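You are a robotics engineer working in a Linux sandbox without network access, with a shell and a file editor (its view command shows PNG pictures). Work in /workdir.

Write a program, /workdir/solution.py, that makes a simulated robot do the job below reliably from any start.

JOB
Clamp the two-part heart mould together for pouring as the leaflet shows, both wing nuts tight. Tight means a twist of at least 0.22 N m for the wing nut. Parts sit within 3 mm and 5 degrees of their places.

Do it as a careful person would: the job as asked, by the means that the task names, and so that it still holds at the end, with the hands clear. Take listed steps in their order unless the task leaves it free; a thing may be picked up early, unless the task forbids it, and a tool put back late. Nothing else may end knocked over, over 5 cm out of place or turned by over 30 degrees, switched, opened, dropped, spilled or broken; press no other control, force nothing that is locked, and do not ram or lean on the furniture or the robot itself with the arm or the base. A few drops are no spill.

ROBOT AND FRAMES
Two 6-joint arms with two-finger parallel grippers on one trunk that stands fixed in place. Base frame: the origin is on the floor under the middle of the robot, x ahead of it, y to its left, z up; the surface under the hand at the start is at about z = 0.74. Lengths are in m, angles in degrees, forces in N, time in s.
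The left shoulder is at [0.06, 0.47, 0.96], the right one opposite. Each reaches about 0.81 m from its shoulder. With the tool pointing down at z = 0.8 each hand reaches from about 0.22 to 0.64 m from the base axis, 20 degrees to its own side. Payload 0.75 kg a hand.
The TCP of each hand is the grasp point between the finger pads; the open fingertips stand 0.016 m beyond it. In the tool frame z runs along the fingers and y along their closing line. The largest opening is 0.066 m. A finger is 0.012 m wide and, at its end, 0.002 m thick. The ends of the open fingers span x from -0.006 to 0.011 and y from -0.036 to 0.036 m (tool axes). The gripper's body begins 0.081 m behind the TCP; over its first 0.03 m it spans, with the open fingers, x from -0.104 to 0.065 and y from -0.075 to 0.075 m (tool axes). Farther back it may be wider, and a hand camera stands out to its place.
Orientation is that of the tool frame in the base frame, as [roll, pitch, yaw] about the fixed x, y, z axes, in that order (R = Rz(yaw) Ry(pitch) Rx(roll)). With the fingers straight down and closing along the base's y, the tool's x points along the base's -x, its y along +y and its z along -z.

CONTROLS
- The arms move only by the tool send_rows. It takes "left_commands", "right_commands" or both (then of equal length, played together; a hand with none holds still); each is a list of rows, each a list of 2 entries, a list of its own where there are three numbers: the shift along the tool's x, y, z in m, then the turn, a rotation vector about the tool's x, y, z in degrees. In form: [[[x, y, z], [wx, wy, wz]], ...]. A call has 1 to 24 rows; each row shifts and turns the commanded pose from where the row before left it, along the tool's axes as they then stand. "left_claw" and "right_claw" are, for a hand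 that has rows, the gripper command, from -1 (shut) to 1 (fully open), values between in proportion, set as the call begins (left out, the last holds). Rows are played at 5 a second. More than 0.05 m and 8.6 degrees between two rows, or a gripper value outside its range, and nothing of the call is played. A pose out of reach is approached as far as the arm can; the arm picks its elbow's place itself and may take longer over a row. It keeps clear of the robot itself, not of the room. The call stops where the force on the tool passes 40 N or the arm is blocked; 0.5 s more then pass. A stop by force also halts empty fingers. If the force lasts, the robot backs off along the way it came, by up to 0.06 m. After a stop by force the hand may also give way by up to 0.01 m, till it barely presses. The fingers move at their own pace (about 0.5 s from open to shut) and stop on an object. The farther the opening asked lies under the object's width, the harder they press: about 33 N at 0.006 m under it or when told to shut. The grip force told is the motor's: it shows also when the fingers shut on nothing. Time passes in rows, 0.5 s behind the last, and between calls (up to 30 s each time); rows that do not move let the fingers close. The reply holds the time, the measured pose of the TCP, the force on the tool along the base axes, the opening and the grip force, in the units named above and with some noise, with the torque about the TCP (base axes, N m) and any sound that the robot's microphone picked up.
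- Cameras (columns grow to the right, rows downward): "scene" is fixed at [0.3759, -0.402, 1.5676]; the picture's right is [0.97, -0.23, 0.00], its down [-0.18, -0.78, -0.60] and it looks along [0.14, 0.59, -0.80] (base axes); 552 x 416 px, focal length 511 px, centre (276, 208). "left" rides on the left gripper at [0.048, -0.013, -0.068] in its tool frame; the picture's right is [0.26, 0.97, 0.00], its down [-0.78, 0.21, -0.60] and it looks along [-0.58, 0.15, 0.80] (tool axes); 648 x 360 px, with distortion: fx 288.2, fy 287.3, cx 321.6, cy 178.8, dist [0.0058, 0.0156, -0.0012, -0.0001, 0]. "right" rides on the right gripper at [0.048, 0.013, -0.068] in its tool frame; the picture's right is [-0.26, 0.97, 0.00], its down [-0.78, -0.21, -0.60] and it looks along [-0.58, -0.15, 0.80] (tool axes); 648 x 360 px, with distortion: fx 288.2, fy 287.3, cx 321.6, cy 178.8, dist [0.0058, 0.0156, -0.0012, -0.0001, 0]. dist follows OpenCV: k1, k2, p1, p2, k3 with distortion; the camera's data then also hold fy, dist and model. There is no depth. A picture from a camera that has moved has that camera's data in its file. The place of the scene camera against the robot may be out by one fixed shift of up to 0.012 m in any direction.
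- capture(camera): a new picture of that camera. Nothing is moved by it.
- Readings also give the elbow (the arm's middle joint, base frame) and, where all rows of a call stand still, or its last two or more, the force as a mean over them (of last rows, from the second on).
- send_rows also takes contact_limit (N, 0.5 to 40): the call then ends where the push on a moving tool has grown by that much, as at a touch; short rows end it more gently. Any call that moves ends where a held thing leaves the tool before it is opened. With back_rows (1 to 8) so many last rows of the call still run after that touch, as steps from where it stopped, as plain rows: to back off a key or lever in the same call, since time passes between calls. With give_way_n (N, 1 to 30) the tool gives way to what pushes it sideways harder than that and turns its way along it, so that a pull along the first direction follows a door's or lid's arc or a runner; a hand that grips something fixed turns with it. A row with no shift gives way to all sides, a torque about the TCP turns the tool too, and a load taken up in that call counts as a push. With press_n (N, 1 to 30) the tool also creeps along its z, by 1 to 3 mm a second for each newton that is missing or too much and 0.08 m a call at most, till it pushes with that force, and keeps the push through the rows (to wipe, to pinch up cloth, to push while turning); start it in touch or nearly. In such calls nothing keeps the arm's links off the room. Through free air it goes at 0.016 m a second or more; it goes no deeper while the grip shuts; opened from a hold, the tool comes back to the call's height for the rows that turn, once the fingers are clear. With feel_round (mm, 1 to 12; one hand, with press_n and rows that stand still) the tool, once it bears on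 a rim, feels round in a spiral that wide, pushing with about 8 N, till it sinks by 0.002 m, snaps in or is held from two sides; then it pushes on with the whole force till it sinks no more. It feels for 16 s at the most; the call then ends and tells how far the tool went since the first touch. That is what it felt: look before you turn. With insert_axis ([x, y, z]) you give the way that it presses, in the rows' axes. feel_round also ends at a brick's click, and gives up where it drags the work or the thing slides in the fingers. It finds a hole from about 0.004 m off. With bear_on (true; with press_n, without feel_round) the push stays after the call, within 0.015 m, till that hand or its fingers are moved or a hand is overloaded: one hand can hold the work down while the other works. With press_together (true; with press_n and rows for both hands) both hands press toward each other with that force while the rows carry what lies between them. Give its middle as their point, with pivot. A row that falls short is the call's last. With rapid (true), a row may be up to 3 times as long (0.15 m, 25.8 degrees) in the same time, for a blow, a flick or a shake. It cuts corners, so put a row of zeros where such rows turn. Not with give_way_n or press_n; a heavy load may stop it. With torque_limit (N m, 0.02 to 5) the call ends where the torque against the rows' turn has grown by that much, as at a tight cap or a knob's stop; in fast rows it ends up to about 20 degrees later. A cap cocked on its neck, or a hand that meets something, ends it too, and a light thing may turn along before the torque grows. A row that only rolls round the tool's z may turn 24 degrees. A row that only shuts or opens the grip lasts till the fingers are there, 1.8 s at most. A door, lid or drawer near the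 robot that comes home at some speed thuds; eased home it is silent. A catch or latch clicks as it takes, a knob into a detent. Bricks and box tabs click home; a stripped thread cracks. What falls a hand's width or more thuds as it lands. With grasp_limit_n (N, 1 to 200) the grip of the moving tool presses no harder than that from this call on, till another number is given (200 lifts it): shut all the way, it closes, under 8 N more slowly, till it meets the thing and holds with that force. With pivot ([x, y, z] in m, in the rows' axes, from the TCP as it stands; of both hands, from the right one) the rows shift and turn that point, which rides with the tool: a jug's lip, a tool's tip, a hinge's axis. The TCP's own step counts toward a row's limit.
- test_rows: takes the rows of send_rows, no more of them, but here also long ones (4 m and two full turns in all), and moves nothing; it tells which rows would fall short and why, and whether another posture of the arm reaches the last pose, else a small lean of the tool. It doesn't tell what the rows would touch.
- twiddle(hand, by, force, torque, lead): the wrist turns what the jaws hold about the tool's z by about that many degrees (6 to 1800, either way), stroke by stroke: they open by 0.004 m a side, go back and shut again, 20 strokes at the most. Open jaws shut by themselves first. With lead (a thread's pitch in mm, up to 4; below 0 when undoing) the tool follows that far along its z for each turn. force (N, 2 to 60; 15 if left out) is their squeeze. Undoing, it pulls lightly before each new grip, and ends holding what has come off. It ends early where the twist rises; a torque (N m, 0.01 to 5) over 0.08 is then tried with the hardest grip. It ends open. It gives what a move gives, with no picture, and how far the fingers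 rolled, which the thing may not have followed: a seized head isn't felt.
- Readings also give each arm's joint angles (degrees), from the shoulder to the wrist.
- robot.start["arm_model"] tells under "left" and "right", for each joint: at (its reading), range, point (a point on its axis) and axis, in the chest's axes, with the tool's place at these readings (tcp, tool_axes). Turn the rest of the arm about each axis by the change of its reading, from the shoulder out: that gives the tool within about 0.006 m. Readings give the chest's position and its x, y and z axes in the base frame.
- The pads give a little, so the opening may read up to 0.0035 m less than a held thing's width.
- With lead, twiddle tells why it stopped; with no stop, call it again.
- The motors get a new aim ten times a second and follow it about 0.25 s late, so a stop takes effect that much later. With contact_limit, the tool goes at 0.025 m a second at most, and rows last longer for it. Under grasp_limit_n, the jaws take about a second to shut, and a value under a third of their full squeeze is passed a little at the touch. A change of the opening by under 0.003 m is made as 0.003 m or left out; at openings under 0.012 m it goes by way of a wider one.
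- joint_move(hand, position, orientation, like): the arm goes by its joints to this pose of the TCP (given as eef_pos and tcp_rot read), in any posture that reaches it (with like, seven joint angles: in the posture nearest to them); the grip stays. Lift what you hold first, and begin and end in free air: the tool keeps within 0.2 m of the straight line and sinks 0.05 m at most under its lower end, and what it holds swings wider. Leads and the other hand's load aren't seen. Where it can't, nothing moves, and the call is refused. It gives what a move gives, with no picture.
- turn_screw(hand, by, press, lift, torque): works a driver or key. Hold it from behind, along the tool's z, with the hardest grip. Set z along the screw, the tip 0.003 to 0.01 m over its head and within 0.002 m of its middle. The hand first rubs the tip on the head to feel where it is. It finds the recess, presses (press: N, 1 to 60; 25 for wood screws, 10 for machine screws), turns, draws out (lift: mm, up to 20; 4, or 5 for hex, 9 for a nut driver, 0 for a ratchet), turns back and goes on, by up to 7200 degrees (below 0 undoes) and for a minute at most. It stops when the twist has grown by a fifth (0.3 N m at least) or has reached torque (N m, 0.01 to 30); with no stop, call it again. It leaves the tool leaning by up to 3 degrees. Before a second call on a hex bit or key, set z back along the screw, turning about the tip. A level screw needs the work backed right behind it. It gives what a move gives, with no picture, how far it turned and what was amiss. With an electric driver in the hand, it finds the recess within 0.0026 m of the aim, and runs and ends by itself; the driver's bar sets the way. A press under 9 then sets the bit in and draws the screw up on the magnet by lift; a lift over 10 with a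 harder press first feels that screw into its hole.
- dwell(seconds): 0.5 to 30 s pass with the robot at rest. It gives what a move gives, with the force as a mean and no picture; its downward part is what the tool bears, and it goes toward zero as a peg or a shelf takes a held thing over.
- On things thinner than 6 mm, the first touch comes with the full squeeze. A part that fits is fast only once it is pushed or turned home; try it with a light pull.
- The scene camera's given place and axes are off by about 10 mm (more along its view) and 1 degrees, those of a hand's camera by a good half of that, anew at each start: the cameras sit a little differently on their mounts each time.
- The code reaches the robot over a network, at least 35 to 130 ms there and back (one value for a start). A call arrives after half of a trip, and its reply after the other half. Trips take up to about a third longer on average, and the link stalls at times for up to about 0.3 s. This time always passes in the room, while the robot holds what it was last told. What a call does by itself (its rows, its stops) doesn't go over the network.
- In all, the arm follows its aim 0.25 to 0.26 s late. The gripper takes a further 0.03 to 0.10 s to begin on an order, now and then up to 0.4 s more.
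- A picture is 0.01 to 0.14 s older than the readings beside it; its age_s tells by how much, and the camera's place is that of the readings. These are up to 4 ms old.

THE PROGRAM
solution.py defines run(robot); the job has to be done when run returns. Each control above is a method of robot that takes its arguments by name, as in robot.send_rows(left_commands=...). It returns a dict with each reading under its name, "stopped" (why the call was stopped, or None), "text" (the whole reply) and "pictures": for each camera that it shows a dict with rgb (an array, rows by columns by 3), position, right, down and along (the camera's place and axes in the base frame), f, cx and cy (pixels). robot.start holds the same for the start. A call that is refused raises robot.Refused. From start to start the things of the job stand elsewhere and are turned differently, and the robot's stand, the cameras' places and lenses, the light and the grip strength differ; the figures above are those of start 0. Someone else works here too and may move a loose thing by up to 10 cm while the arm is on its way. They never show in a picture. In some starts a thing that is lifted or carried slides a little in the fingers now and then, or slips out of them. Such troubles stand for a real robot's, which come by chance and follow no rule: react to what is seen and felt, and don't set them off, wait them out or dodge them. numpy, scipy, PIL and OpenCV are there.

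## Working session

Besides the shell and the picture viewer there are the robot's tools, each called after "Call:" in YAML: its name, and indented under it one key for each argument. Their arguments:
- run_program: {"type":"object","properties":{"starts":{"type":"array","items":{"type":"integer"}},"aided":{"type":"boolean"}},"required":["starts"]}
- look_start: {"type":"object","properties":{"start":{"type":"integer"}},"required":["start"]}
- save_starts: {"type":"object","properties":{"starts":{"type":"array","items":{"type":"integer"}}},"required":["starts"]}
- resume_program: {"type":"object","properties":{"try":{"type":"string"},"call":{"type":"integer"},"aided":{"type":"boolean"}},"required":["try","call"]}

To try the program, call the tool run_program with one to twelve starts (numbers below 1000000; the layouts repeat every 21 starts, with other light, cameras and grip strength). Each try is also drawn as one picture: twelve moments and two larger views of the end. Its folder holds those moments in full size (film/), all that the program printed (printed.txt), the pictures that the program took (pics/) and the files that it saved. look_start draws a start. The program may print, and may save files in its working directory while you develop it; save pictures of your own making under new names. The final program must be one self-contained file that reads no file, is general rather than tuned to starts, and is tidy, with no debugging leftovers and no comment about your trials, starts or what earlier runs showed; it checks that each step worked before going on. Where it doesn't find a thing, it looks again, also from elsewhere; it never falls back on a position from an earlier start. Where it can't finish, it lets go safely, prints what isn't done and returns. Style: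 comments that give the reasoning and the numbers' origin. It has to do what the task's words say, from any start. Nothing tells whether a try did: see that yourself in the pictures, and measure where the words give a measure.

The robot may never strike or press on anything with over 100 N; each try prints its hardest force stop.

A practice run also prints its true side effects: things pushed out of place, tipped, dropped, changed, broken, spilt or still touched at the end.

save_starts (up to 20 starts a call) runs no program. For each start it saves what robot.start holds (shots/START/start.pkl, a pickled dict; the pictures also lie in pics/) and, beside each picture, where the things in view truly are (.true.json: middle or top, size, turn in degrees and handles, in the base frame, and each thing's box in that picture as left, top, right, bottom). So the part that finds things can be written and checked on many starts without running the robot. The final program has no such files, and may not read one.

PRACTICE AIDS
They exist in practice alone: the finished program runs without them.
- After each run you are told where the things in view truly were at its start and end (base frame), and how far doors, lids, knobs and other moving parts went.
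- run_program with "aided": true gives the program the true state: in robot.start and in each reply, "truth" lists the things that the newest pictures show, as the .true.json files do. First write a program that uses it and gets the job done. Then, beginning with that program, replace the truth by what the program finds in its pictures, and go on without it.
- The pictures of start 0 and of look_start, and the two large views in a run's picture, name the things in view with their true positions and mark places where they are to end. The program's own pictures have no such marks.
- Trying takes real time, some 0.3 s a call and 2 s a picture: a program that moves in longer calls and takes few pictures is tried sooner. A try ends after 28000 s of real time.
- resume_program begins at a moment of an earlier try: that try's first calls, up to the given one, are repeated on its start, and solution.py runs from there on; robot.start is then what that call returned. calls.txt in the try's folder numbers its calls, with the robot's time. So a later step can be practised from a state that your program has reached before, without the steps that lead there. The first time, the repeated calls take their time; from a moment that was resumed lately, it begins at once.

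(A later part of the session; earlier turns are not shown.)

```bash
cd /workdir/dev; cat src/d_world.py
```

```text
# ---------------------------------------------------------------- what is known of the world

class Seat:
    """A part's place: on which other part, where on it (mm), from what height it is guided, and with how much play."""

    def __init__(self, layer, host, x, z, entry, play, length=0):
        self.layer, self.host, self.pose = layer, host, shift(x * MM, 0, z * MM)
        self.entry, self.play, self.length = entry * MM, play, length * MM


SEATS = {
    "pink": Seat(0, "base", 0, 12, 5, 0.5, 59),
    "pin 1": Seat(0, "pink", -PIN_HOLE, 3, 11, 0.2), "pin 2": Seat(0, "pink", PIN_HOLE, 3, 11, 0.2),
    "blue": Seat(1, "pink", 0, 20, 17, 0.7, PIN_HOLE),
    "bar": Seat(2, "base", 0, 50, 19, 0.5, STUD),
    # A loose nut sinks nearly 4 mm onto its stud, until the threads meet.
    "nut 1": Seat(3, "base", -STUD, 65.35, 4, 0.2), "nut 2": Seat(3, "base", STUD, 65.35, 4, 0.2),
    "funnel": Seat(4, "bar", 0, -10.1, 18, 0.8)}
BAR_TOP, PITCH = 58 * MM, 1.25 * MM


def spread(mm, degrees):
    """Variances of a shift and a turn, from their deviations (one or three numbers each)."""
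    return np.r_[np.broadcast_to(mm, 3) * MM, rad(np.broadcast_to(degrees, 3))] ** 2


def kind_of(name):
    return name.split()[0]


def shape_of(name):
    return SHAPES[kind_of(name)]


def resting(kind, tilt, height=0.0):
    """A part tilted about its x, with its middle over the origin and its lowest point at a height."""
    shape, T = SHAPES[kind], turn(0, rad(tilt))
    return shift(0, -(T[1, :3] @ shape.middle), height - apply(T, shape.corners)[:, 2].min()) @ T


# The ways in which a part can lie: as it is used, on its side, or upside down.
RESTS = {kind: [resting(kind, tilt) for tilt in tilts] for kind, tilts in dict(
    base=[0], pink=[0], blue=[0], bar=[0], block=[0], pin=[0, 90], nut=[90, 0, 117, 180], funnel=[0, 65, 180]).items()}
AREA = dict(base=17500e-6, pink=6600e-6, blue=6600e-6, bar=8200e-6, block=7500e-6, pin=80e-6, nut=350e-6, funnel=1800e-6)  # from above
LOOK_ALIKE = dict(tan=["brown"], brown=["tan", "orange"], orange=["brown"], brass=["orange"])
ROUND, SOFT, SLABS = ("pin", "funnel"), ("pink", "blue"), ("base", "pink", "blue", "bar", "block")
PINS, NUTS = ("pin 1", "pin 2"), ("nut 1", "nut 2")
THINGS = ("base", "pink", "blue", "bar", "block", "funnel") + PINS + NUTS + ("rest",)
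WORK_AREA = np.array([[0.16, -0.52], [0.80, 0.60]])
CELL, MAP_CORNER, MAP_SIZE = 0.002, np.array([0.0, -0.7]), (480, 700)  # maps of the table: rows along x, columns along y
PADS = np.array([3.2, 0, 11]) * MM  # where a held part sits in the tool's frame

# The readings are off by a constant of each joint, a misplaced shoulder and a misplaced camera.
# What those don't explain (SLACK) changes as the arm moves. All are deviations measured over many postures.
JOINT_ERROR = rad([0.5, 0.3, 0.35, 1.8, 1.5, 2.5]) ** 2
SHOULDER_ERROR, MOUNT_ERROR, SLACK = spread([4, 3, 2], 0.3), spread(6, 0.45), spread(0.35, 0.13)
ON_TABLE, SHOVED = spread([40, 40, 0.2], [0.15, 0.15, 15]), spread([6, 6, 0.3], [0.3, 0.3, 7])
LEANING = spread([0, 0, 5], [6, 6, 0])
SLIPPED, ASKEW, SPUN = spread([3, 0.2, 3], [0.5, 7, 0.5]), spread(3, 5), spread(0, [0, 0, 25])
SWUNG, PROUD = spread([1.5, 0.2, 2], [0.5, 18, 0.5]), spread([1.5, 1.5, 6], 1)  # a pin in the fingers, and at its hole
# How well the pads fix a thing, in the tool's axes. Round edges fix it less well than flat sides.
GRIPPED = {None: spread([1, 0.15, 0.4], [0.4, 1, 0.25]), "pin": spread([0.4, 0.1, 0.4], [0.5, 2.5, 0.5]),
           "nut": spread([0.8, 0.6, 0.8], [4, 5, 4]), "funnel": spread([1, 0.2, 0.6], [1, 2.5, 1])}


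class World:
    """One Kalman filter over the errors of both arms and the poses of all things.

    Each node has a pose in its parent's frame (the table, a hand or another thing) and six errors.
    A sighting of a known thing thus also corrects the arm that carries the camera.
    """

    def __init__(self, shoulders, mounts):
        names = [f"{hand}{part}" for hand in HANDS for part in (" shoulder", " joints", "", " camera")] + list(THINGS)
        self.slot = {name: slice(6 * k, 6 * k + 6) for k, name in enumerate(names)}
        self.P = np.zeros((6 * len(names),) * 2)
        self.parent, self.pose = {}, {}
        self.q, self.offsets = {h: np.zeros(6) for h in HANDS}, {h: np.zeros(6) for h in HANDS}
        self.opening, self.table_colour = dict.fromkeys(HANDS, 0.066), dict.fromkeys(HANDS)
        self.calibrated = []
        self.watched = None  # the thing being worked on, which is likelier than the others to have moved
        self.doubted = []  # (kind, place) where a closer look has not shown a thing; twice rules the place out
        self.shunned = []  # (hand, joint angles) of postures that have led to trouble
        self.misses, self.last = dict.fromkeys(THINGS, 0), {}  # pictures that lacked a thing; where a lost one was
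        self.proof = dict.fromkeys(THINGS, 0.0)  # how well the best picture has borne each thing out
        self.views, self.bare, self.clutter = [], np.zeros(MAP_SIZE, bool), np.zeros(MAP_SIZE, np.float32)
        for hand in HANDS:
            self.put(hand + " shoulder", None, shoulders[hand], SHOULDER_ERROR)
            self.put(hand + " joints", hand + " shoulder", np.eye(4), JOINT_ERROR)
            self.put(hand, hand + " joints", np.eye(4), SLACK)
            self.put(hand + " camera", hand, mounts[hand], MOUNT_ERROR)

    def put(self, name, parent, pose, variances):
        self.parent[name], self.pose[name] = parent, pose
        self.P[self.slot[name]] = self.P[:, self.slot[name]] = 0
        self.loosen(name, variances)

    def disturbance(self, name, variances):
        """Covariance of a shift and a turn.

        A held thing turns about the pads. As a nut turns, it rolls on the table, or sinks on its stud.
        """
        A, variances = np.eye(6), variances * np.ones(6)
        if name in THINGS and self.parent[name] in HANDS:
            A[:3, 3:] = np.cross(np.eye(3), self.pose[name][:3, 3] - PADS).T
        A[2, 5] += self.on_stud(name) * PITCH / (2 * np.pi)
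        roll = np.r_[0, 0, 0, self.pose[name][:2, 2], 0] * (name in NUTS and self.parent[name] is None)
        return A * variances @ A.T + 4 * variances[5] * np.outer(roll, roll)

    def loosen(self, name, variances):
        self.P[self.slot[name], self.slot[name]] += self.disturbance(name, variances)

    def forget(self, name):
        """What sits on a forgotten thing comes back with it."""
        self.last[name], self.misses[name], self.proof[name] = self.where(name), 0, 0.0
        del self.parent[name], self.pose[name]

    def doubt(self, name):
        """Forget a thing that may never have been where it seemed."""
        if self.knows(name):
            self.forget(name)
        if name in self.last:
            self.doubted.append((kind_of(name), self.last[name][:2, 3]))

    def knows(self, name):
        return name is None or name in self.pose and self.knows(self.parent[name])

    def things(self):
        return [name for name in THINGS if self.knows(name)]

    def held(self, hand):
        return next((name for name in THINGS if self.parent.get(name) == hand), None)

    def stack(self):
        """The slabs of the mould so far, from the bottom up."""
        return ["base"] + [name for name in ("pink", "blue", "bar") if self.parent.get(name) == SEATS[name].host]

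    def state(self):
        return dict(self.parent), dict(self.pose), dict(self.offsets), self.P.copy()

    def restore(self, state):
        self.parent, self.pose, self.offsets, self.P = map(copy.copy, state)

    def on_stud(self, name):
        return name in NUTS and self.parent.get(name) == "base"

    def shape(self, name):
        """The silicone halves give by 2 mm in a grip."""
        return shape_of(name).squeezed(53.9 * MM) if name in SOFT and self.parent[name] in HANDS else shape_of(name)

    def locate(self, name):
        """Pose in the base frame, and how the errors move it (as a twist about the frame's origin)."""
        if name is None:
            return np.eye(4), np.zeros((6, len(self.P)))
        T, J = self.locate(self.parent[name])
        if name.endswith("joints"):
            hand = name.split()[0]
            q = self.q[hand] + self.offsets[hand]
            tool, shoulder = T @ forward(q), T[:3, 3]
            arm = T @ turn(2, q[0])
            elbow, wrist = arm @ turn(1, q[1] + KNEE) @ shift(z=UPPER), tool @ shift(z=-HAND) @ turn(2, -q[5])
            axes = np.array([arm[:3, 2], arm[:3, 1], arm[:3, 1], (arm @ turn(1, q[1] + q[2]))[:3, 2], wrist[:3, 1], wrist[:3, 2]])
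            J[:, self.slot[name]] = np.c_[np.cross([shoulder, shoulder, elbow[:3, 3]] + [wrist[:3, 3]] * 3, axes), axes].T
            return tool, J
        R, T = T[:3, :3], T @ self.pose[name]
        J[:, self.slot[name]] = np.block([[R, np.cross(T[:3, 3], R.T).T], [np.zeros((3, 3)), R]])
        return T, J

    def where(self, name):
        return self.locate(name)[0]

    def relative(self, viewer, name):
        """A node's pose in another's frame, and how the errors nudge it."""
        (A, JA), (B, JB) = self.locate(viewer), self.locate(name)
        J = JB - JA
        return inv(A) @ B, np.vstack([A[:3, :3].T @ (J[:3] + np.cross(J[3:].T, B[:3, 3]).T), A[:3, :3].T @ J[3:]])

    def attach(self, name, parent):
        """Let a thing move with another parent from now on, where it is."""
        pose, J = self.relative(parent, name)
        F = np.eye(len(self.P))
        F[self.slot[name]] = J
        self.P, self.parent[name], self.pose[name] = F @ self.P @ F.T, parent, pose

    def clamp(self, name, hand):
        """The shut pads have centred a thing between them and turned it flush with them. A nut's wing tips stick as they are."""
        self.attach(name, hand)
        R = self.pose[name][:3, :3]
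        across = {"nut": np.eye(3)[1], **dict.fromkeys(ROUND, [0, 1, 0] - R[1, 2] * R[:, 2])}.get(kind_of(name), R[:, 1])
        axis = np.cross(across / np.linalg.norm(across), [0, np.sign(across[1]), 0])
        flush = twist(np.r_[PADS, axis / np.sinc(np.arcsin(np.linalg.norm(axis)) / np.pi)]) @ shift(*-PADS) @ self.pose[name]
        flush[1, 3] = 0
        index = np.arange(len(self.P))[self.slot[name]][[1, 3, 5]]
        self.pose[name], self.P[index], self.P[:, index] = flush, 0, 0
        self.loosen(name, GRIPPED.get(kind_of(name), GRIPPED[None]))

    def moved(self, hand, q):
        keep, slot = np.exp(-np.linalg.norm(q - self.q[hand]) / 0.4), self.slot[hand]
        self.q[hand], self.pose[hand] = q, twist(untwist(self.pose[hand]) * keep)
        self.P[slot] *= keep
        self.P[:, slot] *= keep
        self.loosen(hand, SLACK * (1 - keep**2))

    def joints_for(self, hand, tool):
        """The joint readings at which the tool truly has these poses, and the wrist's reach there."""
        q, reach = inverse(inv(self.pose[hand + " shoulder"]) @ tool @ inv(self.pose[hand]))
        return q - self.offsets[hand], reach

    def tool_at(self, hand, q):
        return self.pose[hand + " shoulder"] @ forward(q + self.offsets[hand]) @ self.pose[hand]

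    def fuse(self, camera, name, sighting, floor):
        """Iterated Kalman update. `floor` is the error of a sighting that no number of edges averages out."""
        soften = np.linalg.inv(np.eye(6) + sighting.information @ floor)
        information, pull = soften @ sighting.information, soften @ sighting.pull
        poses, offsets, x = dict(self.pose), dict(self.offsets), np.zeros(len(self.P))
        for _ in range(3):
            pose, J = self.relative(camera, name)
            gain = self.P @ J.T @ np.linalg.inv(np.eye(6) + information @ J @ self.P @ J.T)
            x = gain @ (pull + information @ (difference(sighting.pose, pose) + J @ x))
            self.pose = {n: nudged(T, x[self.slot[n]]) for n, T in poses.items()}
            self.offsets = {h: offsets[h] + x[self.slot[h + " joints"]] for h in HANDS}
        self.P -= gain @ information @ J @ self.P
        self.P = (self.P + self.P.T) / 2

    # ------------------------------------------------------------ looking

    def see(self, hand, data, survey=False):
        """Update everything that a picture shows and search it for what is missing. Gives the names of what it shows."""
        picture, camera = Picture(data, self.table_colour[hand]), hand + " camera"
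        self.table_colour[hand] = picture.table_colour
        self.picture, picture.sightings = picture, {}  #D
        if not self.held(hand):
            self.calibrate(picture, hand)
        picture.hide_fingers(inv(self.pose[camera]), self.opening[hand])
        self.follow_mould(picture, camera)
        shown = [name for name in self.things() if shape_of(name).colour and self.knows(name) and self.follow(picture, camera, name)]
        shown += [name for name in THINGS[:-1] if name not in self.pose and self.discover(picture, camera, name)]
        if survey:
            # A poor fit may be a look-alike, so the search for a better one goes on.
            shown += [name for name in THINGS[:-1] if 0 < self.proof[name] < 0.8 and self.parent[name] is None
                      and self.discover(picture, camera, name)]
            self.views.append((hand, self.q[hand], picture))
            picture.keep_only("table")
        return shown

    def chart(self):
        """Map the unknown things: wherever the survey's pictures show neither bare table nor a known thing."""
        in_view = np.zeros(MAP_SIZE, bool)
        for hand, q, picture in self.views:
            eye, bare = inv(self.tool_at(hand, q) @ self.pose[hand + " camera"]), (picture.colours["table"] > 0.5).astype(np.uint8)
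            known = np.zeros_like(bare)
            for name in self.things():
                for V, _ in shape_of(name).pieces:
                    picture.paint(known, apply(eye @ self.where(name), V), 1)
            cells = np.moveaxis(np.indices(MAP_SIZE), 0, -1) * CELL + MAP_CORNER
            points = apply(eye, np.dstack([cells, np.full(MAP_SIZE, TABLE)]))
            pixels = picture.project(points)
            seen = (picture.sample(picture.clear, pixels) > 0.99) & (points[..., 2] > 0)
            self.bare |= seen & (picture.sample(bare | cv2.dilate(known, np.ones((7, 7))), pixels) > 0)
            in_view |= seen
        # Specks of paint are no obstacle. The rest is taken as 40 mm high at its edge, and as steep as the leaflet.
        taken = cv2.morphologyEx((~self.bare).astype(np.uint8), cv2.MORPH_OPEN, np.ones((5, 5)))
        inside = cv2.distanceTransform(taken, cv2.DIST_L2, 5) * CELL
        in_view[:round(0.22 / CELL)] = False
        self.clutter = (taken * np.minimum(0.04 + 1.8 * inside * in_view, 0.28)).astype(np.float32)
        self.clutter[:round(0.18 / CELL)] = 0.1  # the robot's own platform

    def sight(self, picture, camera, name, shape, upset=None):
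        """The best fit of a node within what is known of its pose, widened by an upset: (thing, further variances)."""
        expected, J = self.relative(camera, name)
        pixel = np.linalg.norm(expected[:3, 3]) / picture.f[0]
        floor = np.diag(spread(0.2 * pixel / MM, 0.12))
        doubt = J @ self.P @ J.T + floor
        if upset:
            doubt += J[:, self.slot[upset[0]]] @ self.disturbance(*upset) @ J[:, self.slot[upset[0]]].T
        others = self.neighbours(camera, name) if name in THINGS else ()
        root = np.linalg.cholesky(doubt)
        blur = (np.linalg.norm(root[:3]) + shape.radius * np.linalg.norm(root[3:])) / pixel / 3
        start, rng = expected, np.random.default_rng(0)
        while blur > 0.8:  # narrow the search down, from blurred colour maps to sharp ones
            tries = nudged(start, np.vstack([np.zeros(6), rng.normal(size=(500, 6)) @ root.T]))
            start = tries[outline_scores(picture, shape, tries, np.clip(round(blur), 1, 6), others).argmax()]
            root, blur = root / 3, blur / 3
        sighting = Sighting(picture, shape, expected, doubt, others, start)
        if upset:  # that search may overshoot a small slip
            sighting = max(sighting, Sighting(picture, shape, expected, doubt, others, reaches=(5, 3, 2)), key=lambda s: s.hits)
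        sighting.floor = floor
        return sighting

    def neighbours(self, camera, name):
        """The things that may hide a part of this one."""
        eye, out = inv(self.where(camera)), []
        middle = apply(eye @ self.where(name), shape_of(name).middle[None])[0]
        for other in self.things():
            if other != name and shape_of(other).colour:
                T = eye @ self.where(other)
                centre = apply(T, shape_of(other).middle[None])[0]
                nearest = middle * np.clip(centre @ middle / (middle @ middle), 0, 1)
                if np.linalg.norm(centre - nearest) < shape_of(name).radius + shape_of(other).radius:
                    # A pin shows down to the floor of its heart.
                    out.append((self.shape(other), T @ shift(z=-6 * MM * (name in PINS and other == "pink"))))
        return out

    def calibrate(self, picture, hand):
        """The fingers in the picture tell where the camera sits on the hand."""
        case = hand, round(self.opening[hand], 2)
        if self.calibrated.count(case) >= 3:  # more pictures at one opening would tell nothing new
            return
        sighting = self.sight(picture, hand + " camera", hand, finger_edges(self.opening[hand]))
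        if sighting.support > 0.7 and sighting.surprise < 40:
            self.calibrated.append(case)
            self.fuse(hand + " camera", hand, sighting, sighting.floor)

    def framed(self, picture, camera, name):
        middle = apply(self.relative(camera, name)[0], shape_of(name).middle[None])[0]
        margin = (shape_of(name).radius + 0.02) / max(middle[2], 0.01) * picture.f
        return middle[2] > 0.03 and (np.abs(picture.project(middle) - picture.centre) < picture.centre + margin).all()

    def follow_mould(self, picture, camera):
        """A push moves the whole mould. Where it fits badly, each of its slabs may tell how far, and all of them judge that."""
        slabs = [name for name in self.stack() if self.knows(name) and self.framed(picture, camera, name)]

        def agreement():
            sightings = [self.sight(picture, camera, name, shape_of(name)) for name in slabs]
            return sum(s.hits for s in sightings), sum(s.count for s in sightings)

        hits, count = agreement()
        if hits < 0.4 * count:
            enough, before, best = 1.7 * hits + 45, self.state(), self.state()  # more than a single edge could give
            for name in slabs:
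                sighting = self.sight(picture, camera, name, shape_of(name), ("base", SHOVED))
                if sighting.trusted():
                    self.loosen("base", SHOVED)
                    self.fuse(camera, name, sighting, sighting.floor)
                    hits, count = agreement()
                    if hits > max(enough, 0.5 * count):
                        enough, best = hits, self.state()
                        note("  shoved", name, round(hits), count)  #D
                    self.restore(before)
            self.restore(best)

    def follow(self, picture, camera, name):
        shape, parent, watched = self.shape(name), self.parent[name], name == self.watched
        if not self.framed(picture, camera, name):
            return False
        sighting = other = self.sight(picture, camera, name, shape)
        if sighting.support < (0.9 if watched else 0.6) or sighting.surprise > 30:
            # Beside the place where it is expected, try one that a push or a slip may have left it in.
            in_hand, at_seat = (SWUNG, PROUD) if name in PINS else (SLIPPED, SPUN if self.on_stud(name) else ASKEW)
            upset = in_hand if parent in HANDS else at_seat if parent else SHOVED
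            other = self.sight(picture, camera, name, shape, (name, upset))
            better = other.hits > (1.12 if watched and upset is not PROUD else 1.4) * sighting.hits + 6 or sighting.surprise > 30
            if better and other.trusted() and (watched or other.support > 0.75 and other.in_view > 0.5):
                sighting = other
                self.loosen(name, upset)
                note("  upset", name)  #D
        picture.sightings[name] = sighting  #D
        absent = sighting.count > 30 and sighting.in_view > 0.35 and max(sighting.support, other.support) < 0.3
        if sighting.trusted():
            if watched or sighting.support > 0.6:
                self.fuse(camera, name, sighting, sighting.floor)
            self.misses[name], self.proof[name] = 0, max(self.proof[name], sighting.score())
        elif (parent is None or name in PINS and parent not in HANDS) and absent:
            self.misses[name] += 1
            if self.misses[name] == 2:
                self.forget(name)
        return sighting.trusted()

    def perches(self, name):
        """The free places on other things where this one fits: (that thing, pose on it, variances)."""
        places, snug = [], spread([0.5, 0.5, 0.3], 1)
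        if name in PINS:  # the holes at either end of the block
            places += [("block", shift(x * MM, 0, 8 * MM), snug) for x in (-45, -5, 5, 45)]
        if name in NUTS and name in self.last:  # anywhere along its stud
            places += [("base", SEATS[name].pose @ shift(z=z * MM) @ turn(2, rad(yaw)), spread([0.4, 0.4, 1.5], [4 * (z > 0)] * 2 + [9]))
                       for z, yaw in grid([3, 0, -3, -6], np.arange(0, 180, 20))]
        elif name in SEATS and name in self.last:
            places += [(SEATS[name].host, SEATS[name].pose, snug)]
        taken = [self.where(other)[:3, 3] for other in self.things() if kind_of(other) == kind_of(name)]
        places = [(place, (self.where(place[0]) @ place[1])[:3, 3]) for place in places if self.knows(place[0])]
        # An empty hole can pass for a pin seen end on, so a lost thing is only sought on perches near where it was.
        return [place for place, point in places if all(np.linalg.norm(point - other) > 0.02 for other in taken)
                and (name not in self.last or np.linalg.norm(point[:2] - self.last[name][:2, 3]) < 0.12)]

    def patches(self, picture, camera, colour):
        """Size in pixels and line of sight of each patch of a colour that no known thing explains."""
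        eye, mask = self.where(camera), (picture.colours[colour] * picture.clear > 0.55).astype(np.uint8)
        for other in self.things():
            if shape_of(other).colour in (colour, *LOOK_ALIKE.get(colour, ())):
                for V, _ in shape_of(other).pieces:
                    picture.paint(mask, apply(inv(eye) @ self.where(other), V), 0)
        _, _, stats, centres = cv2.connectedComponentsWithStats(cv2.morphologyEx(mask, cv2.MORPH_CLOSE, np.ones((3, 3))))
        rays = np.c_[(centres - picture.centre) / picture.f, np.ones(len(centres))] @ eye[:3, :3].T
        return [(area, ray) for area, ray in zip(stats[1:, cv2.CC_STAT_AREA], rays[1:]) if ray[2] < -0.3 and area > 20]

    def floors(self, name, eye, ray):
        """Heights over the table of what a thing on this line of sight may lie on. Only one that has been moved leaves its own."""
        if name in self.stack()[1:]:
            return [dict(pink=12, blue=32, bar=50)[name] * MM]
        heights = [12 * MM * (name == "bar")]
        if name in self.last:
            heights += [0.0] * (name == "bar")
            for other in filter(self.knows, SLABS):
                T, V = self.where(other), shape_of(other).pieces[0][0]
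                top = apply(T, V)[:, 2].max()
                point = apply(inv(T), (eye + (top - eye[2]) / ray[2] * ray)[None])[0]
                if (np.abs(point[:2]) < V[:, :2].max(0) + 0.01).all():
                    heights += [top - TABLE] + [top - TABLE - 6 * MM] * (other == "pink")  # in a heart
        return heights

    def ruled_out(self, name, place):
        """Where a loose thing isn't sought. The leaflet, which is clutter on the map, has pictures of all parts, and a nut at a stud isn't loose."""
        studs = [(self.where("base") @ SEATS[nut].pose)[:2, 3] for nut in NUTS if name in NUTS and self.knows("base")]
        return ((place < WORK_AREA[0]).any() or (place > WORK_AREA[1]).any() or any(np.linalg.norm(place - stud) < 0.011 for stud in studs)
                or name in self.last and place[0] > 0.22 and self.clutter[tuple(((place - MAP_CORNER) / CELL).astype(int))] > 0.05
                or sum(kind == kind_of(name) and np.linalg.norm(place - other) < 0.03 for kind, other in self.doubted) > 1)

    def lying(self, picture, camera, name):
        """The likeliest ways in which a thing may lie at the unexplained patches of its colour."""
        kind, shape, eye, guesses = kind_of(name), shape_of(name), self.where(camera), []
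        for area, ray in self.patches(picture, camera, shape.colour):
            for floor, rest in itertools.product(self.floors(name, eye[:3, 3], ray), RESTS[kind]):
                upright = rest[2, 2] ** 2 > 0.99
                height = apply(rest, shape.middle[None])[0, 2] * (1 + (upright and kind == "pin"))  # only a pin's top has its colour
                depth = (TABLE + floor + height - eye[2, 3]) / ray[2]
                place, pixel = (eye[:3, 3] + depth * ray)[:2], depth / picture.f[0]
                if not 0.3 < area * pixel**2 / AREA[kind] < 3.5 or self.ruled_out(name, place):
                    continue
                blur = np.clip(round(AREA[kind] ** 0.5 / pixel / 13), 1, 6)
                places = place + grid(*[[0, -1, 1, -2, 2, -3, 3]] * 2) * 1.3 * blur * pixel
                for yaw in [0] if upright and kind in ROUND else np.arange(0, 180 if upright else 360, 7.5 if upright else 15):
                    poses = on_table(*places.T, rad(yaw)) @ raised(rest, floor)
                    scores = outline_scores(picture, shape, inv(eye) @ poses, blur, against=None if floor else "table")
                    guesses.append((scores.max() * (1 if rest is RESTS[kind][0] else 0.85), floor, poses[scores.argmax()]))
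        # What has fallen onto something may lean on it.
        return [(None, pose, ON_TABLE / [64, 64, 1, 1, 1, 9] + LEANING * (name in self.last and (floor > 0 or name == "bar")))
                for score, floor, pose in sorted(guesses, key=lambda guess: -guess[0])[:4] if score > 0.2]

    def discover(self, picture, camera, name):
        """Search a picture for a thing. The base is sought by the slab on top of it."""
        best, before, face = None, self.state(), self.stack()[-1] if name == "base" else name
        for parent, pose, variances in self.perches(name) + self.lying(picture, camera, face):
            if face != name:
                pose, variances = raised(pose, TABLE - pose[2, 3]), ON_TABLE / [64, 64, 1, 1, 1, 9]
            if name in SLABS and name in self.last and (self.where(parent) @ pose)[:3, 0] @ self.last[name][:3, 0] < 0:
                pose = pose @ HALF_TURN  # so that what sits on it stays at the same end
            self.put(name, parent, pose, variances)
            sighting = self.sight(picture, camera, face, shape_of(face))
            usual = parent or abs(pose[2, 2] - RESTS[kind_of(name)][0][2, 2]) < 0.1
            score = sighting.score() + 0.05 * bool(parent) - 0.12 * (not usual)
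            enough = best[0] if best else max(0.55, self.proof[name] + 0.1)
            if sighting.trusted() and sighting.in_view > (0.35 if parent else 0.7) and score > enough:
                best = score, sighting, parent, pose, variances
        self.restore(before)
        if best is None or best[2] and best[1].support < (0.6 if name in NUTS else 0.72):
            return False
        self.proof[name], sighting, parent, pose, variances = best
        self.put(name, parent, pose, variances if parent else np.maximum(variances, ON_TABLE))
        self.fuse(camera, face, sighting, sighting.floor)
        picture.sightings[face] = sighting  #D
        note("  found", name, round(self.proof[name], 2), self.where(name)[:3, 3].round(3))  #D
        if name == "bar" and name not in self.last:
            self.put("rest", name, shift(z=-12 * MM), spread(0.1, 0.1))
            self.attach("rest", None)
        return True
```

```bash
cd /workdir/dev; cat src/e_plan.py
```

```text
# ---------------------------------------------------------------- room for the hand

WIDEST = 0.066


def finger_points(opening):
    """Points all over both fingers, in the tool's frame."""
    points = []
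    for z in (16.5, 11, 5, -2, -10, -19, -29, -40, -52, -65):
        back, front = np.interp(z, [-60, -39.5, 16.5], [-28, -22, -1.8]), np.interp(z, [-50, -24.5, 16.5], [22, 16.3, 8.2])
        outer = np.interp(z, [-70, -24.5, 16.5], [42, 19.7, 2])
        points.append(grid(np.linspace(back, front, 3), np.linspace(0, outer, 2 if z > -15 else 3), [z]))
    return np.vstack([finger(np.vstack(points), side, opening) for side in (-1, 1)]) * MM


# The gripper's rail, the box on one side of it, the camera on the other, and the wrist.
BODY = np.vstack([grid([-28, 0, 28], np.linspace(-75, 75, 8), [-78]),
                  grid([-104, -84, -64, -44], [-24, 0, 24], [-81]), grid([-104], [-24, 0, 24], [-105, -130]),
                  grid([40, 64], [-28, -10, 10, 28], [-56]), grid([66], [-28, 0, 28], [-80, -105]),
                  grid([-45, 0, 45], [-45, 0, 45], [-140, -200])]) * MM


class Relief:
    """Height map of all that stands on the table, but for one thing and what the hands hold."""

    def __init__(self, world, without=None):
        heights = world.clutter.copy()
        for name in world.things():
            if name != without and world.parent[name] not in HANDS:
                for V, _ in shape_of(name).pieces:
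                    points, mask = apply(world.where(name), V), np.zeros(MAP_SIZE, np.float32)
                    cells = np.round((points[:, :2] - MAP_CORNER) / CELL).astype(np.int32)[:, ::-1]
                    cv2.fillConvexPoly(mask, cv2.convexHull(cells), points[:, 2].max() - TABLE)
                    heights = np.maximum(heights, mask)
        # Widened, so that nothing slips between the points that stand for the hand.
        self.near, self.wide = (TABLE + cv2.dilate(heights, cv2.getStructuringElement(cv2.MORPH_ELLIPSE, (k, k))) for k in (5, 15))

    @staticmethod
    def above(heights, poses, points):
        """How far the lowest of the points stays over the map, for each pose."""
        points = apply(poses, points)
        i, j = (np.clip(((points[..., k] - MAP_CORNER[k]) / CELL + 0.5).astype(int), 0, MAP_SIZE[k] - 1) for k in (0, 1))
        return (points[..., 2] - heights[i, j]).min(-1)

    def gap(self, tools, opening):
        """Room under a hand at work: the fingers may come close, the body keeps 8 mm more."""
        return np.minimum(self.above(self.near, tools, finger_points(opening)), self.above(self.wide, tools, BODY) - 0.008)

    def gap_in_passing(self, tools, opening, load):
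        return self.above(self.wide, tools, np.vstack([finger_points(opening), BODY, load]))


def bulk(kind):
    """Points on the box round a part, no more than 15 mm apart."""
    low, high = SHAPES[kind].corners.min(0), SHAPES[kind].corners.max(0)
    return grid(*[np.linspace(a, b, int((b - a) / 0.015) + 2) for a, b in zip(low, high)])


def strain(world, hand, tools):
    """Cost of the arm's posture; infinite where it is out of reach or near a joint's end.

    Close to full stretch the tool's height wanders by millimetres, and with the wrist nearly
    straight its first and last joints swing wildly.
    """
    q, reach = world.joints_for(hand, tools)
    _, shoulder, elbow, roll, bend, spin = np.moveaxis(deg(q), -1, 0)
    possible = ((reach < 0.597) & (shoulder < 66) & (elbow < 155) & (np.abs(roll) < 105)
                & (bend > 14) & (bend < 121) & (np.abs(spin) < 167))
    excess = [(reach - 0.54) / 0.025, np.abs(roll) / 70, (35 - bend) / 15, (bend - 105) / 15, (np.abs(spin) - 150) / 15]
    shunned = sum(8 * np.exp(-(np.abs(q - other).max(-1) / rad(15)) ** 2) for h, other in world.shunned if h == hand)
    return np.where(possible, sum(np.maximum(x, 0) ** 2 for x in excess) + shunned, np.inf)


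def lean(tools):
    return deg(np.arccos(np.clip(-tools[..., 2, 2], -1, 1)))


def effort(world, relief, hand, tools, opening):
    """Cost of working at these tool poses, with the ways in and out: straight up, and back along the fingers."""
    cost = strain(world, hand, tools) + (lean(tools) / 28) ** 2
    for away in (lambda T: raised(T, 0.04), lambda T: T @ shift(z=-0.05)):
        ok = np.isfinite(cost)
        cost[ok] += 0.2 * strain(world, hand, away(tools[ok]))
    for back in (0, 0.015, 0.03):
        for part in np.array_split(np.flatnonzero(np.isfinite(cost)), len(cost) // 5000 + 1):
            cost[part] += np.where(relief.gap(tools[part] @ shift(z=-back), opening) < -0.2 * MM, np.inf, 0)
    return cost


# ---------------------------------------------------------------- grasps

def grasp(point, angle, depth, flip):
    """Tool pose in a part's frame, closing along its y, with `point` `depth` mm behind the fingertips.

    The tool leans `angle` degrees from the part's z, and `flip` chooses the camera's side.
    """
    return shift(*np.array(point) * MM) @ turn(1, np.pi + rad(angle)) @ turn(2, np.pi * flip) @ shift(-PADS[0], 0, (depth - 16.5) * MM)


def flat_grasps(lowest, offsets=(0,)):
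    """Across a slab's width, the lower corner of the fingertips `lowest` mm over its underside."""
    return [(grasp((x, 0, lowest + 5 * abs(np.sin(rad(a)))), a, 0, 0), abs(x) / 25)
            for x in offsets for a in range(-50, 51, 5)]


def askew(point, swivel, cant, angle):
    """A grasp that is turned by `swivel` about the vertical and tipped by `cant` toward one finger.

    The lower corner of the higher fingertip is level with `point`.
    """
    drop = 5 * abs(np.sin(rad(angle))) - 30 * abs(np.sin(rad(cant)))
    return shift(*np.array(point) * MM) @ shift(z=drop * MM) @ turn(2, rad(swivel)) @ turn(0, rad(cant)) @ grasp((0, 0, 0), angle, 0, 0)


def rough_flat_grasps(offsets, heights, swivels):
    return [(askew((x, 0, z), swivel, cant, angle), (swivel / 14) ** 2 + (cant / 8) ** 2 + (x / offsets[-1]) ** 2 + (z - heights[0]) / 8)
            for x, z, swivel, cant, angle in grid(np.r_[offsets, -np.array(offsets[1:])], heights, np.r_[swivels, -np.array(swivels[1:])],
                                                  [0, -6, 6, -12, 12], [0, -15, 15, -30, 30, -36, 36, -40, 40, -44, 44, -48, 48])]


class Grip:
    """How a kind of part is taken: the opening before, the width read when it is held, and the grasps with their costs.

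    Rough grasps are off centre or askew. They reach farther, but only serve to fetch a part nearer.
    """

    def __init__(self, opening, width, symmetries, grasps, rough=()):
        self.opening, self.width, self.symmetries = opening, width, np.array(symmetries)
        self.grasps, self.costs = (np.array(column) for column in zip(*grasps))
        self.rough, self.rough_costs = (np.array(column) for column in zip(*(rough or grasps)))


EITHER_WAY, SPINS = [np.eye(4), HALF_TURN], turn(2, rad(np.arange(0, 360, 10)))
GRIPS = {
    # The fingertips stay over the fence, over the pink half and over the blue half, which is wider than the bar.
    "pink": Grip(WIDEST, (0.051, 0.057), EITHER_WAY, flat_grasps(7), rough_flat_grasps([0, 15, 30], [4, 9, 14], [0, 7, 14, 20])),
    "blue": Grip(WIDEST, (0.051, 0.057), EITHER_WAY, flat_grasps(6), rough_flat_grasps([0, 15, 30], [4, 8.5, 13], [0, 7, 14, 20])),
    "bar": Grip(0.058, (0.040, 0.045), EITHER_WAY, flat_grasps(1.8, (0, -20, 20, -40, 40)),
                rough_flat_grasps([0, 30, 55, 76], [-1, 1.8, 3.5], [0, 10, 20, 28])),
    # A standing pin is taken near its top. A lying one leaves room only for the very tips.
    "pin": Grip(0.024, (0.003, 0.0065), [*SPINS, *(SPINS @ shift(z=34 * MM) @ turn(0, np.pi))],
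                [(grasp((0, 0, 28.5), a, 5.5, f), 0) for a in range(0, 56, 5) for f in (0, 1)]
                + [(grasp((-2.4, 0, 25), a, -5 * np.cos(rad(a)) / np.sin(rad(a)), f), 2) for a in (50, 55, 60, 90) for f in (0, 1)]),
    # A nut is taken by its wing tips, from any side: that lets it be stood up. Rough grasps of a lying
    # nut may span from one tip to the hub's foot. End on is the last resort, as a finger can wedge between the wings.
    "nut": Grip(0.054, (0.0345, 0.040), EITHER_WAY,
                [(turn(2, np.pi / 2) @ grasp((0, 0, 15), a, d, f), c) for a in range(0, 181, 5) for f in (0, 1) for d, c in [(5.5, 0), (4, 1)]],
                [(turn(0, -np.pi / 2) @ askew((-side * x, -z, -6.9), 90 + side * swivel, 0, angle), cost)
                 for side in (-1, 1) for angle in range(-45, 46, 5)
                 for swivel, x, z, cost in [(12, 0, 14, 0.5), (24, 0, 13, 2), (43, 4.3, 10.3, 1), (78, 0, 8, 12), (90, 0, 8, 12)]]
                + [(turn(2, np.pi / 2) @ grasp((0, 0, 13), a, 2.5, f), 1) for a in range(65, 171, 5) for f in (0, 1)]),
    "funnel": Grip(WIDEST, (0.044, 0.050), SPINS, [(grasp((0, 0, 45), a, 8, f), 0) for a in range(0, 66, 5) for f in (0, 1)])}

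# How a part may be set down on the way: (tilt when let go, tilt it comes to rest in, cost of the detour).
# A nut let go up to some 45 degrees off upright falls onto its foot, which spares the hand that much lean.
DETOURS = dict(pink=[(0, 0, 3)], blue=[(0, 0, 3)], bar=[(0, 0, 4)], pin=[(0, 0, 7), (90, 90, 6)],
               nut=[(0, 0, 3), (18, 0, 3.3), (33, 0, 4.5), (90, 90, 4), (117, 117, 6)], funnel=[(0, 0, 6), (65, 65, 8)])


# Where fingertips can drag a slab (mm from its middle): in a heart, in a hole, or on the bar where its rest bears it.
HOOKS = dict(pink=[-PIN_HOLE, PIN_HOLE], blue=[-PIN_HOLE, 0, PIN_HOLE], bar=[-45, 45])


def dragged(pose, lever, pull, gyration):
    """Where a sliding slab ends up when a point at `lever` from its middle is pulled along."""
    for _ in range(8):
        aside = np.array([-lever[1], lever[0]])
        step = np.linalg.solve(np.eye(2) + np.outer(aside, aside) / gyration**2, pull / 8)
        spin = aside @ step / gyration**2
        pose, lever = nudged(pose, np.r_[step, 0, 0, 0, spin]), turn(2, spin)[:2, :2] @ lever
    return pose


class Route:
    """The cheapest way to get a thing to a goal pose, with either hand and as many new grips as it takes."""

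    def __init__(self, world, name, goal):
        self.world, self.name, self.kind, self.grip = world, name, kind_of(name), GRIPS[kind_of(name)]
        self.lead_to(goal)
        self.origin, self.tries = world.where(name), 0
        self.rough, self.opening, grasps = False, self.grip.opening, self.grip.grasps
        taking = self.costs(self.pose())[0] + np.tile(self.grip.costs, 2)
        total = direct = taking + self.at_goal()
        if total.min() > 4.5:  # below that no detour can be cheaper
            total = taking + self.with_detours()
        if total.min() > 14:
            fetching = self.costs(self.pose(), grasps=self.grip.rough, opening=WIDEST)[0] + np.tile(self.grip.rough_costs, 2)
            fetching += 5 + min([onward.min() for *_, onward in self.stops], default=np.inf)
            if fetching.min() < total.min():
                total, grasps, self.rough, self.opening = fetching, self.grip.rough, True, WIDEST
        self.cost, self.hand, self.grasp = total.min(), HANDS[total.argmin() // len(grasps)], grasps[total.argmin() % len(grasps)]
        self.direct, self.pull = self.cost >= direct.min(), None

    def pulls(self, hand):
        """Points to set shut fingertips on, each with the moves from there: (pull, where that leaves the thing)."""
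        T, shape = self.pose(), shape_of(self.name)
        homeward = np.arctan2(*(self.world.pose[hand + " shoulder"] - T)[1::-1, 3])
        for x in HOOKS.get(self.kind, ()):  # a slab is pressed on, and drawn toward the shoulder
            pulls = [length * turn(2, angle)[:3, 0] for angle, length in grid(homeward + rad([0, -30, 30]), [0.028, 0.04])]
            yield (T @ [x * MM, 0, shape.corners[:, 2].max(), 1])[:3], [
                (pull, dragged(T, T[:2, 0] * x * MM, pull[:2], 0.55 * shape.radius)) for pull in pulls]
        corners, middle = apply(T, shape.corners), apply(T, shape.middle[None])[0]
        for way in turn(2, rad(np.arange(0, 360, 30)))[:, :3, 0] if self.kind not in HOOKS else ():  # a small part is pushed along
            point = middle + way * (((corners - middle) @ way).min() - 0.011)
            yield np.r_[point[:2], corners[:, 2].min()], [((length + 0.018) * way, shift(*length * way) @ T) for length in (0.025, 0.04)]

    def plan_drag(self):
        """Shut fingertips reach farther than a grasp, and into narrower places. They move a thing to where it can be taken."""
        world, whole, drags = self.world, Relief(self.world), []
        T, box, heights = self.pose(), bulk(self.kind), self.relief.wide if self.kind in HOOKS else self.relief.near
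        dip = apply(T, box)[:, 2].min() - apply(T, shape_of(self.name).corners)[:, 2].min()  # of a tilted part's box, under the part
        tips = np.array([turn(2, rad(yaw)) @ grasp((0, 0, 5 * np.sin(rad(a))), a, 0, flip)
                         for yaw, a, flip in grid(np.arange(0, 360, 10), np.arange(0, 51, 5), [0, 1])])
        for hand in HANDS:
            for point, moves in self.pulls(hand):
                tools = shift(*point) @ tips
                pressing = effort(world, whole, hand, raised(tools, MM), 0)
                for pull, end in moves if np.isfinite(pressing.min()) else ():
                    costs = pressing + sum(0.15 * effort(world, self.relief, hand, raised(shift(*pull / k) @ tools, MM), 0) for k in (1, 2))
                    if np.isfinite(costs.min()) and self.relief.above(heights, end, box) > dip - 1.5 * MM:
                        taking = self.costs(end, grasps=self.grip.rough, opening=WIDEST)[0] + np.tile(self.grip.rough_costs, 2)
                        # Where one pull doesn't bring it within reach, another will follow.
                        further = 25 + 50 * np.linalg.norm((end - world.pose[hand + " shoulder"])[:2, 3])
                        drags.append((costs.min() + min(taking.min(), further) + 40 * np.linalg.norm(pull),
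                                      hand, inv(T) @ tools[costs.argmin()], pull, end))
        if drags:
            self.cost, self.hand, self.grasp, self.pull, self.end = min(drags, key=lambda drag: drag[0])
            self.direct, self.opening = False, 0

    def pose(self):
        """The pose that grasps refer to. A lying nut that has rolled onto one wing is taken as if it lay level."""
        T = self.world.where(self.name)
        if self.kind == "nut" and abs(T[2, 2]) < 0.8:
            return T @ turn(2, -np.arctan(T[2, 0] / T[2, 1]))
        return T

    def lead_to(self, goal):
        self.goals = goal @ (SPINS[:18] if self.kind == "nut" else np.eye(4)[None])  # a nut fits at any turn
        self.relief, self.stops = Relief(self.world, self.name), []

    def at_goal(self):
        return self.costs(np.eye(4), self.goals).min(0) + np.tile(self.awkward(self.grip.grasps), 2)

    def awkward(self, grasps):
        """Lean counts twice where the part has to fit. And a pin that leans toward the camera hides its own tip."""
        return (lean(grasps) / 25) ** 2 + 14 * (self.kind == "pin") * (grasps[..., 2, 0] > 0.16)

    def costs(self, pose, spots=np.eye(4)[None], grasps=None, hands=HANDS, opening=None):
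        """Cost of each hand and grasp (columns) at the thing in a pose, carried over to each spot (rows)."""
        grasps, opening = self.grip.grasps if grasps is None else grasps, opening or self.grip.opening
        tools = pose @ self.grip.symmetries[:, None] @ grasps
        turns, which = np.nonzero(lean(tools) < 58)
        lowest = apply(spots[0] @ tools[turns, which], np.vstack([finger_points(opening), BODY]))[..., 2].min(-1)
        turns, which = turns[lowest > TABLE - 0.2 * MM], which[lowest > TABLE - 0.2 * MM]
        tools = (spots[:, None] @ tools[turns, which]).reshape(-1, 4, 4)
        out = np.full((len(hands), len(grasps), len(spots)), np.inf)
        for h, hand in enumerate(hands):
            np.minimum.at(out[h], which, effort(self.world, self.relief, hand, tools, opening).reshape(len(spots), -1).T)
        return out.reshape(-1, len(spots)).T

    def with_detours(self):
        """Cost to the goal from each hand and grasp, by value iteration over the free spots of the table."""
        tables = []
        for dropped, rested, cost in DETOURS[self.kind]:
            yaws = [0] if rested == 0 and self.kind in ROUND else np.arange(0, 360 if dropped else 180, 20)
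            step = 0.03 if self.kind == "bar" else 0.045  # there are few places for the long bar
            x, y, yaw = grid(np.arange(0.24, 0.58, step), np.arange(-0.405, 0.41, step), rad(yaws)).T
            spots, put, get = on_table(x, y, yaw), resting(self.kind, dropped), resting(self.kind, rested)
            points = apply(get, bulk(self.kind))
            spots = spots[self.relief.above(self.relief.wide, spots, points * [1.05, 1.15, 0]) > -MM]
            if len(spots):
                taking = self.costs(get, spots)
                # A small part may tumble as it is let go, so it gets more room where there is some.
                around = np.vstack([ring(r, 0) for r in (45, 60, 75)]) * MM
                cost += 1.2 * (self.kind not in HOOKS) * (self.relief.above(self.relief.wide, spots, around) < -MM)
                tables.append((spots, put, get, taking if dropped == rested else self.costs(put, spots), taking, cost))
        ahead = direct = self.at_goal()
        for _ in range(4):
            self.stops = [(spots, put, get, cost + (taking + np.tile(self.grip.costs, 2) + ahead).min(1))
                          for spots, put, get, _, taking, cost in tables]
            ahead = np.min([direct] + [(table[3] + stop[3][:, None]).min(0) for table, stop in zip(tables, self.stops)], 0)
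        return ahead

    def best_turn(self, poses, grasp):
        """Of all poses that look like these, the one that suits the hand best with this grasp, and its cost."""
        poses = (poses[..., None, :, :] @ self.grip.symmetries).reshape(-1, 4, 4)
        costs = effort(self.world, self.relief, self.hand, poses @ grasp, self.opening)
        return poses[costs.argmin()], costs.min()

    def destination(self, aside):
        """Where to take the thing as it now sits in the hand: (pose, pose it will come to rest in, or None at the goal)."""
        held, here = inv(self.world.pose[self.name]), self.world.where(self.name)[:2, 3]
        pose, cost = self.best_turn(raised(self.goals, 0.002), held)  # a grip that is this much too deep does no harm
        cost += np.inf if self.rough or aside else self.awkward(held)
        if not self.stops and cost > 12:
            self.with_detours()
        options = [(cost, raised(pose, -0.002), None)]
        for spots, put, get, onward in self.stops:
            # Where the fingertips stand out under the part, it is let go that much over the table.
            over = MM - min(0, apply(put @ self.grip.symmetries @ held, finger_points(self.opening))[..., 2].min(1).max())
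            if over < 0.014:
                costs = self.costs(raised(put, over), spots, held[None], [self.hand], self.opening)[:, 0] + onward + (over / 0.004) ** 2
                k = (costs + np.linalg.norm(spots[:, :2, 3] - here, axis=1)).argmin()
                pose = self.best_turn(raised(spots[k] @ put, over), held)[0]
                options.append((costs[k], raised(pose, -MM), spots[k] @ get @ inv(raised(spots[k] @ put, over)) @ pose))
        cost, pose, rest = min(options, key=lambda option: option[0])
        return (pose, rest) if np.isfinite(cost) else (self.origin, self.origin)
```

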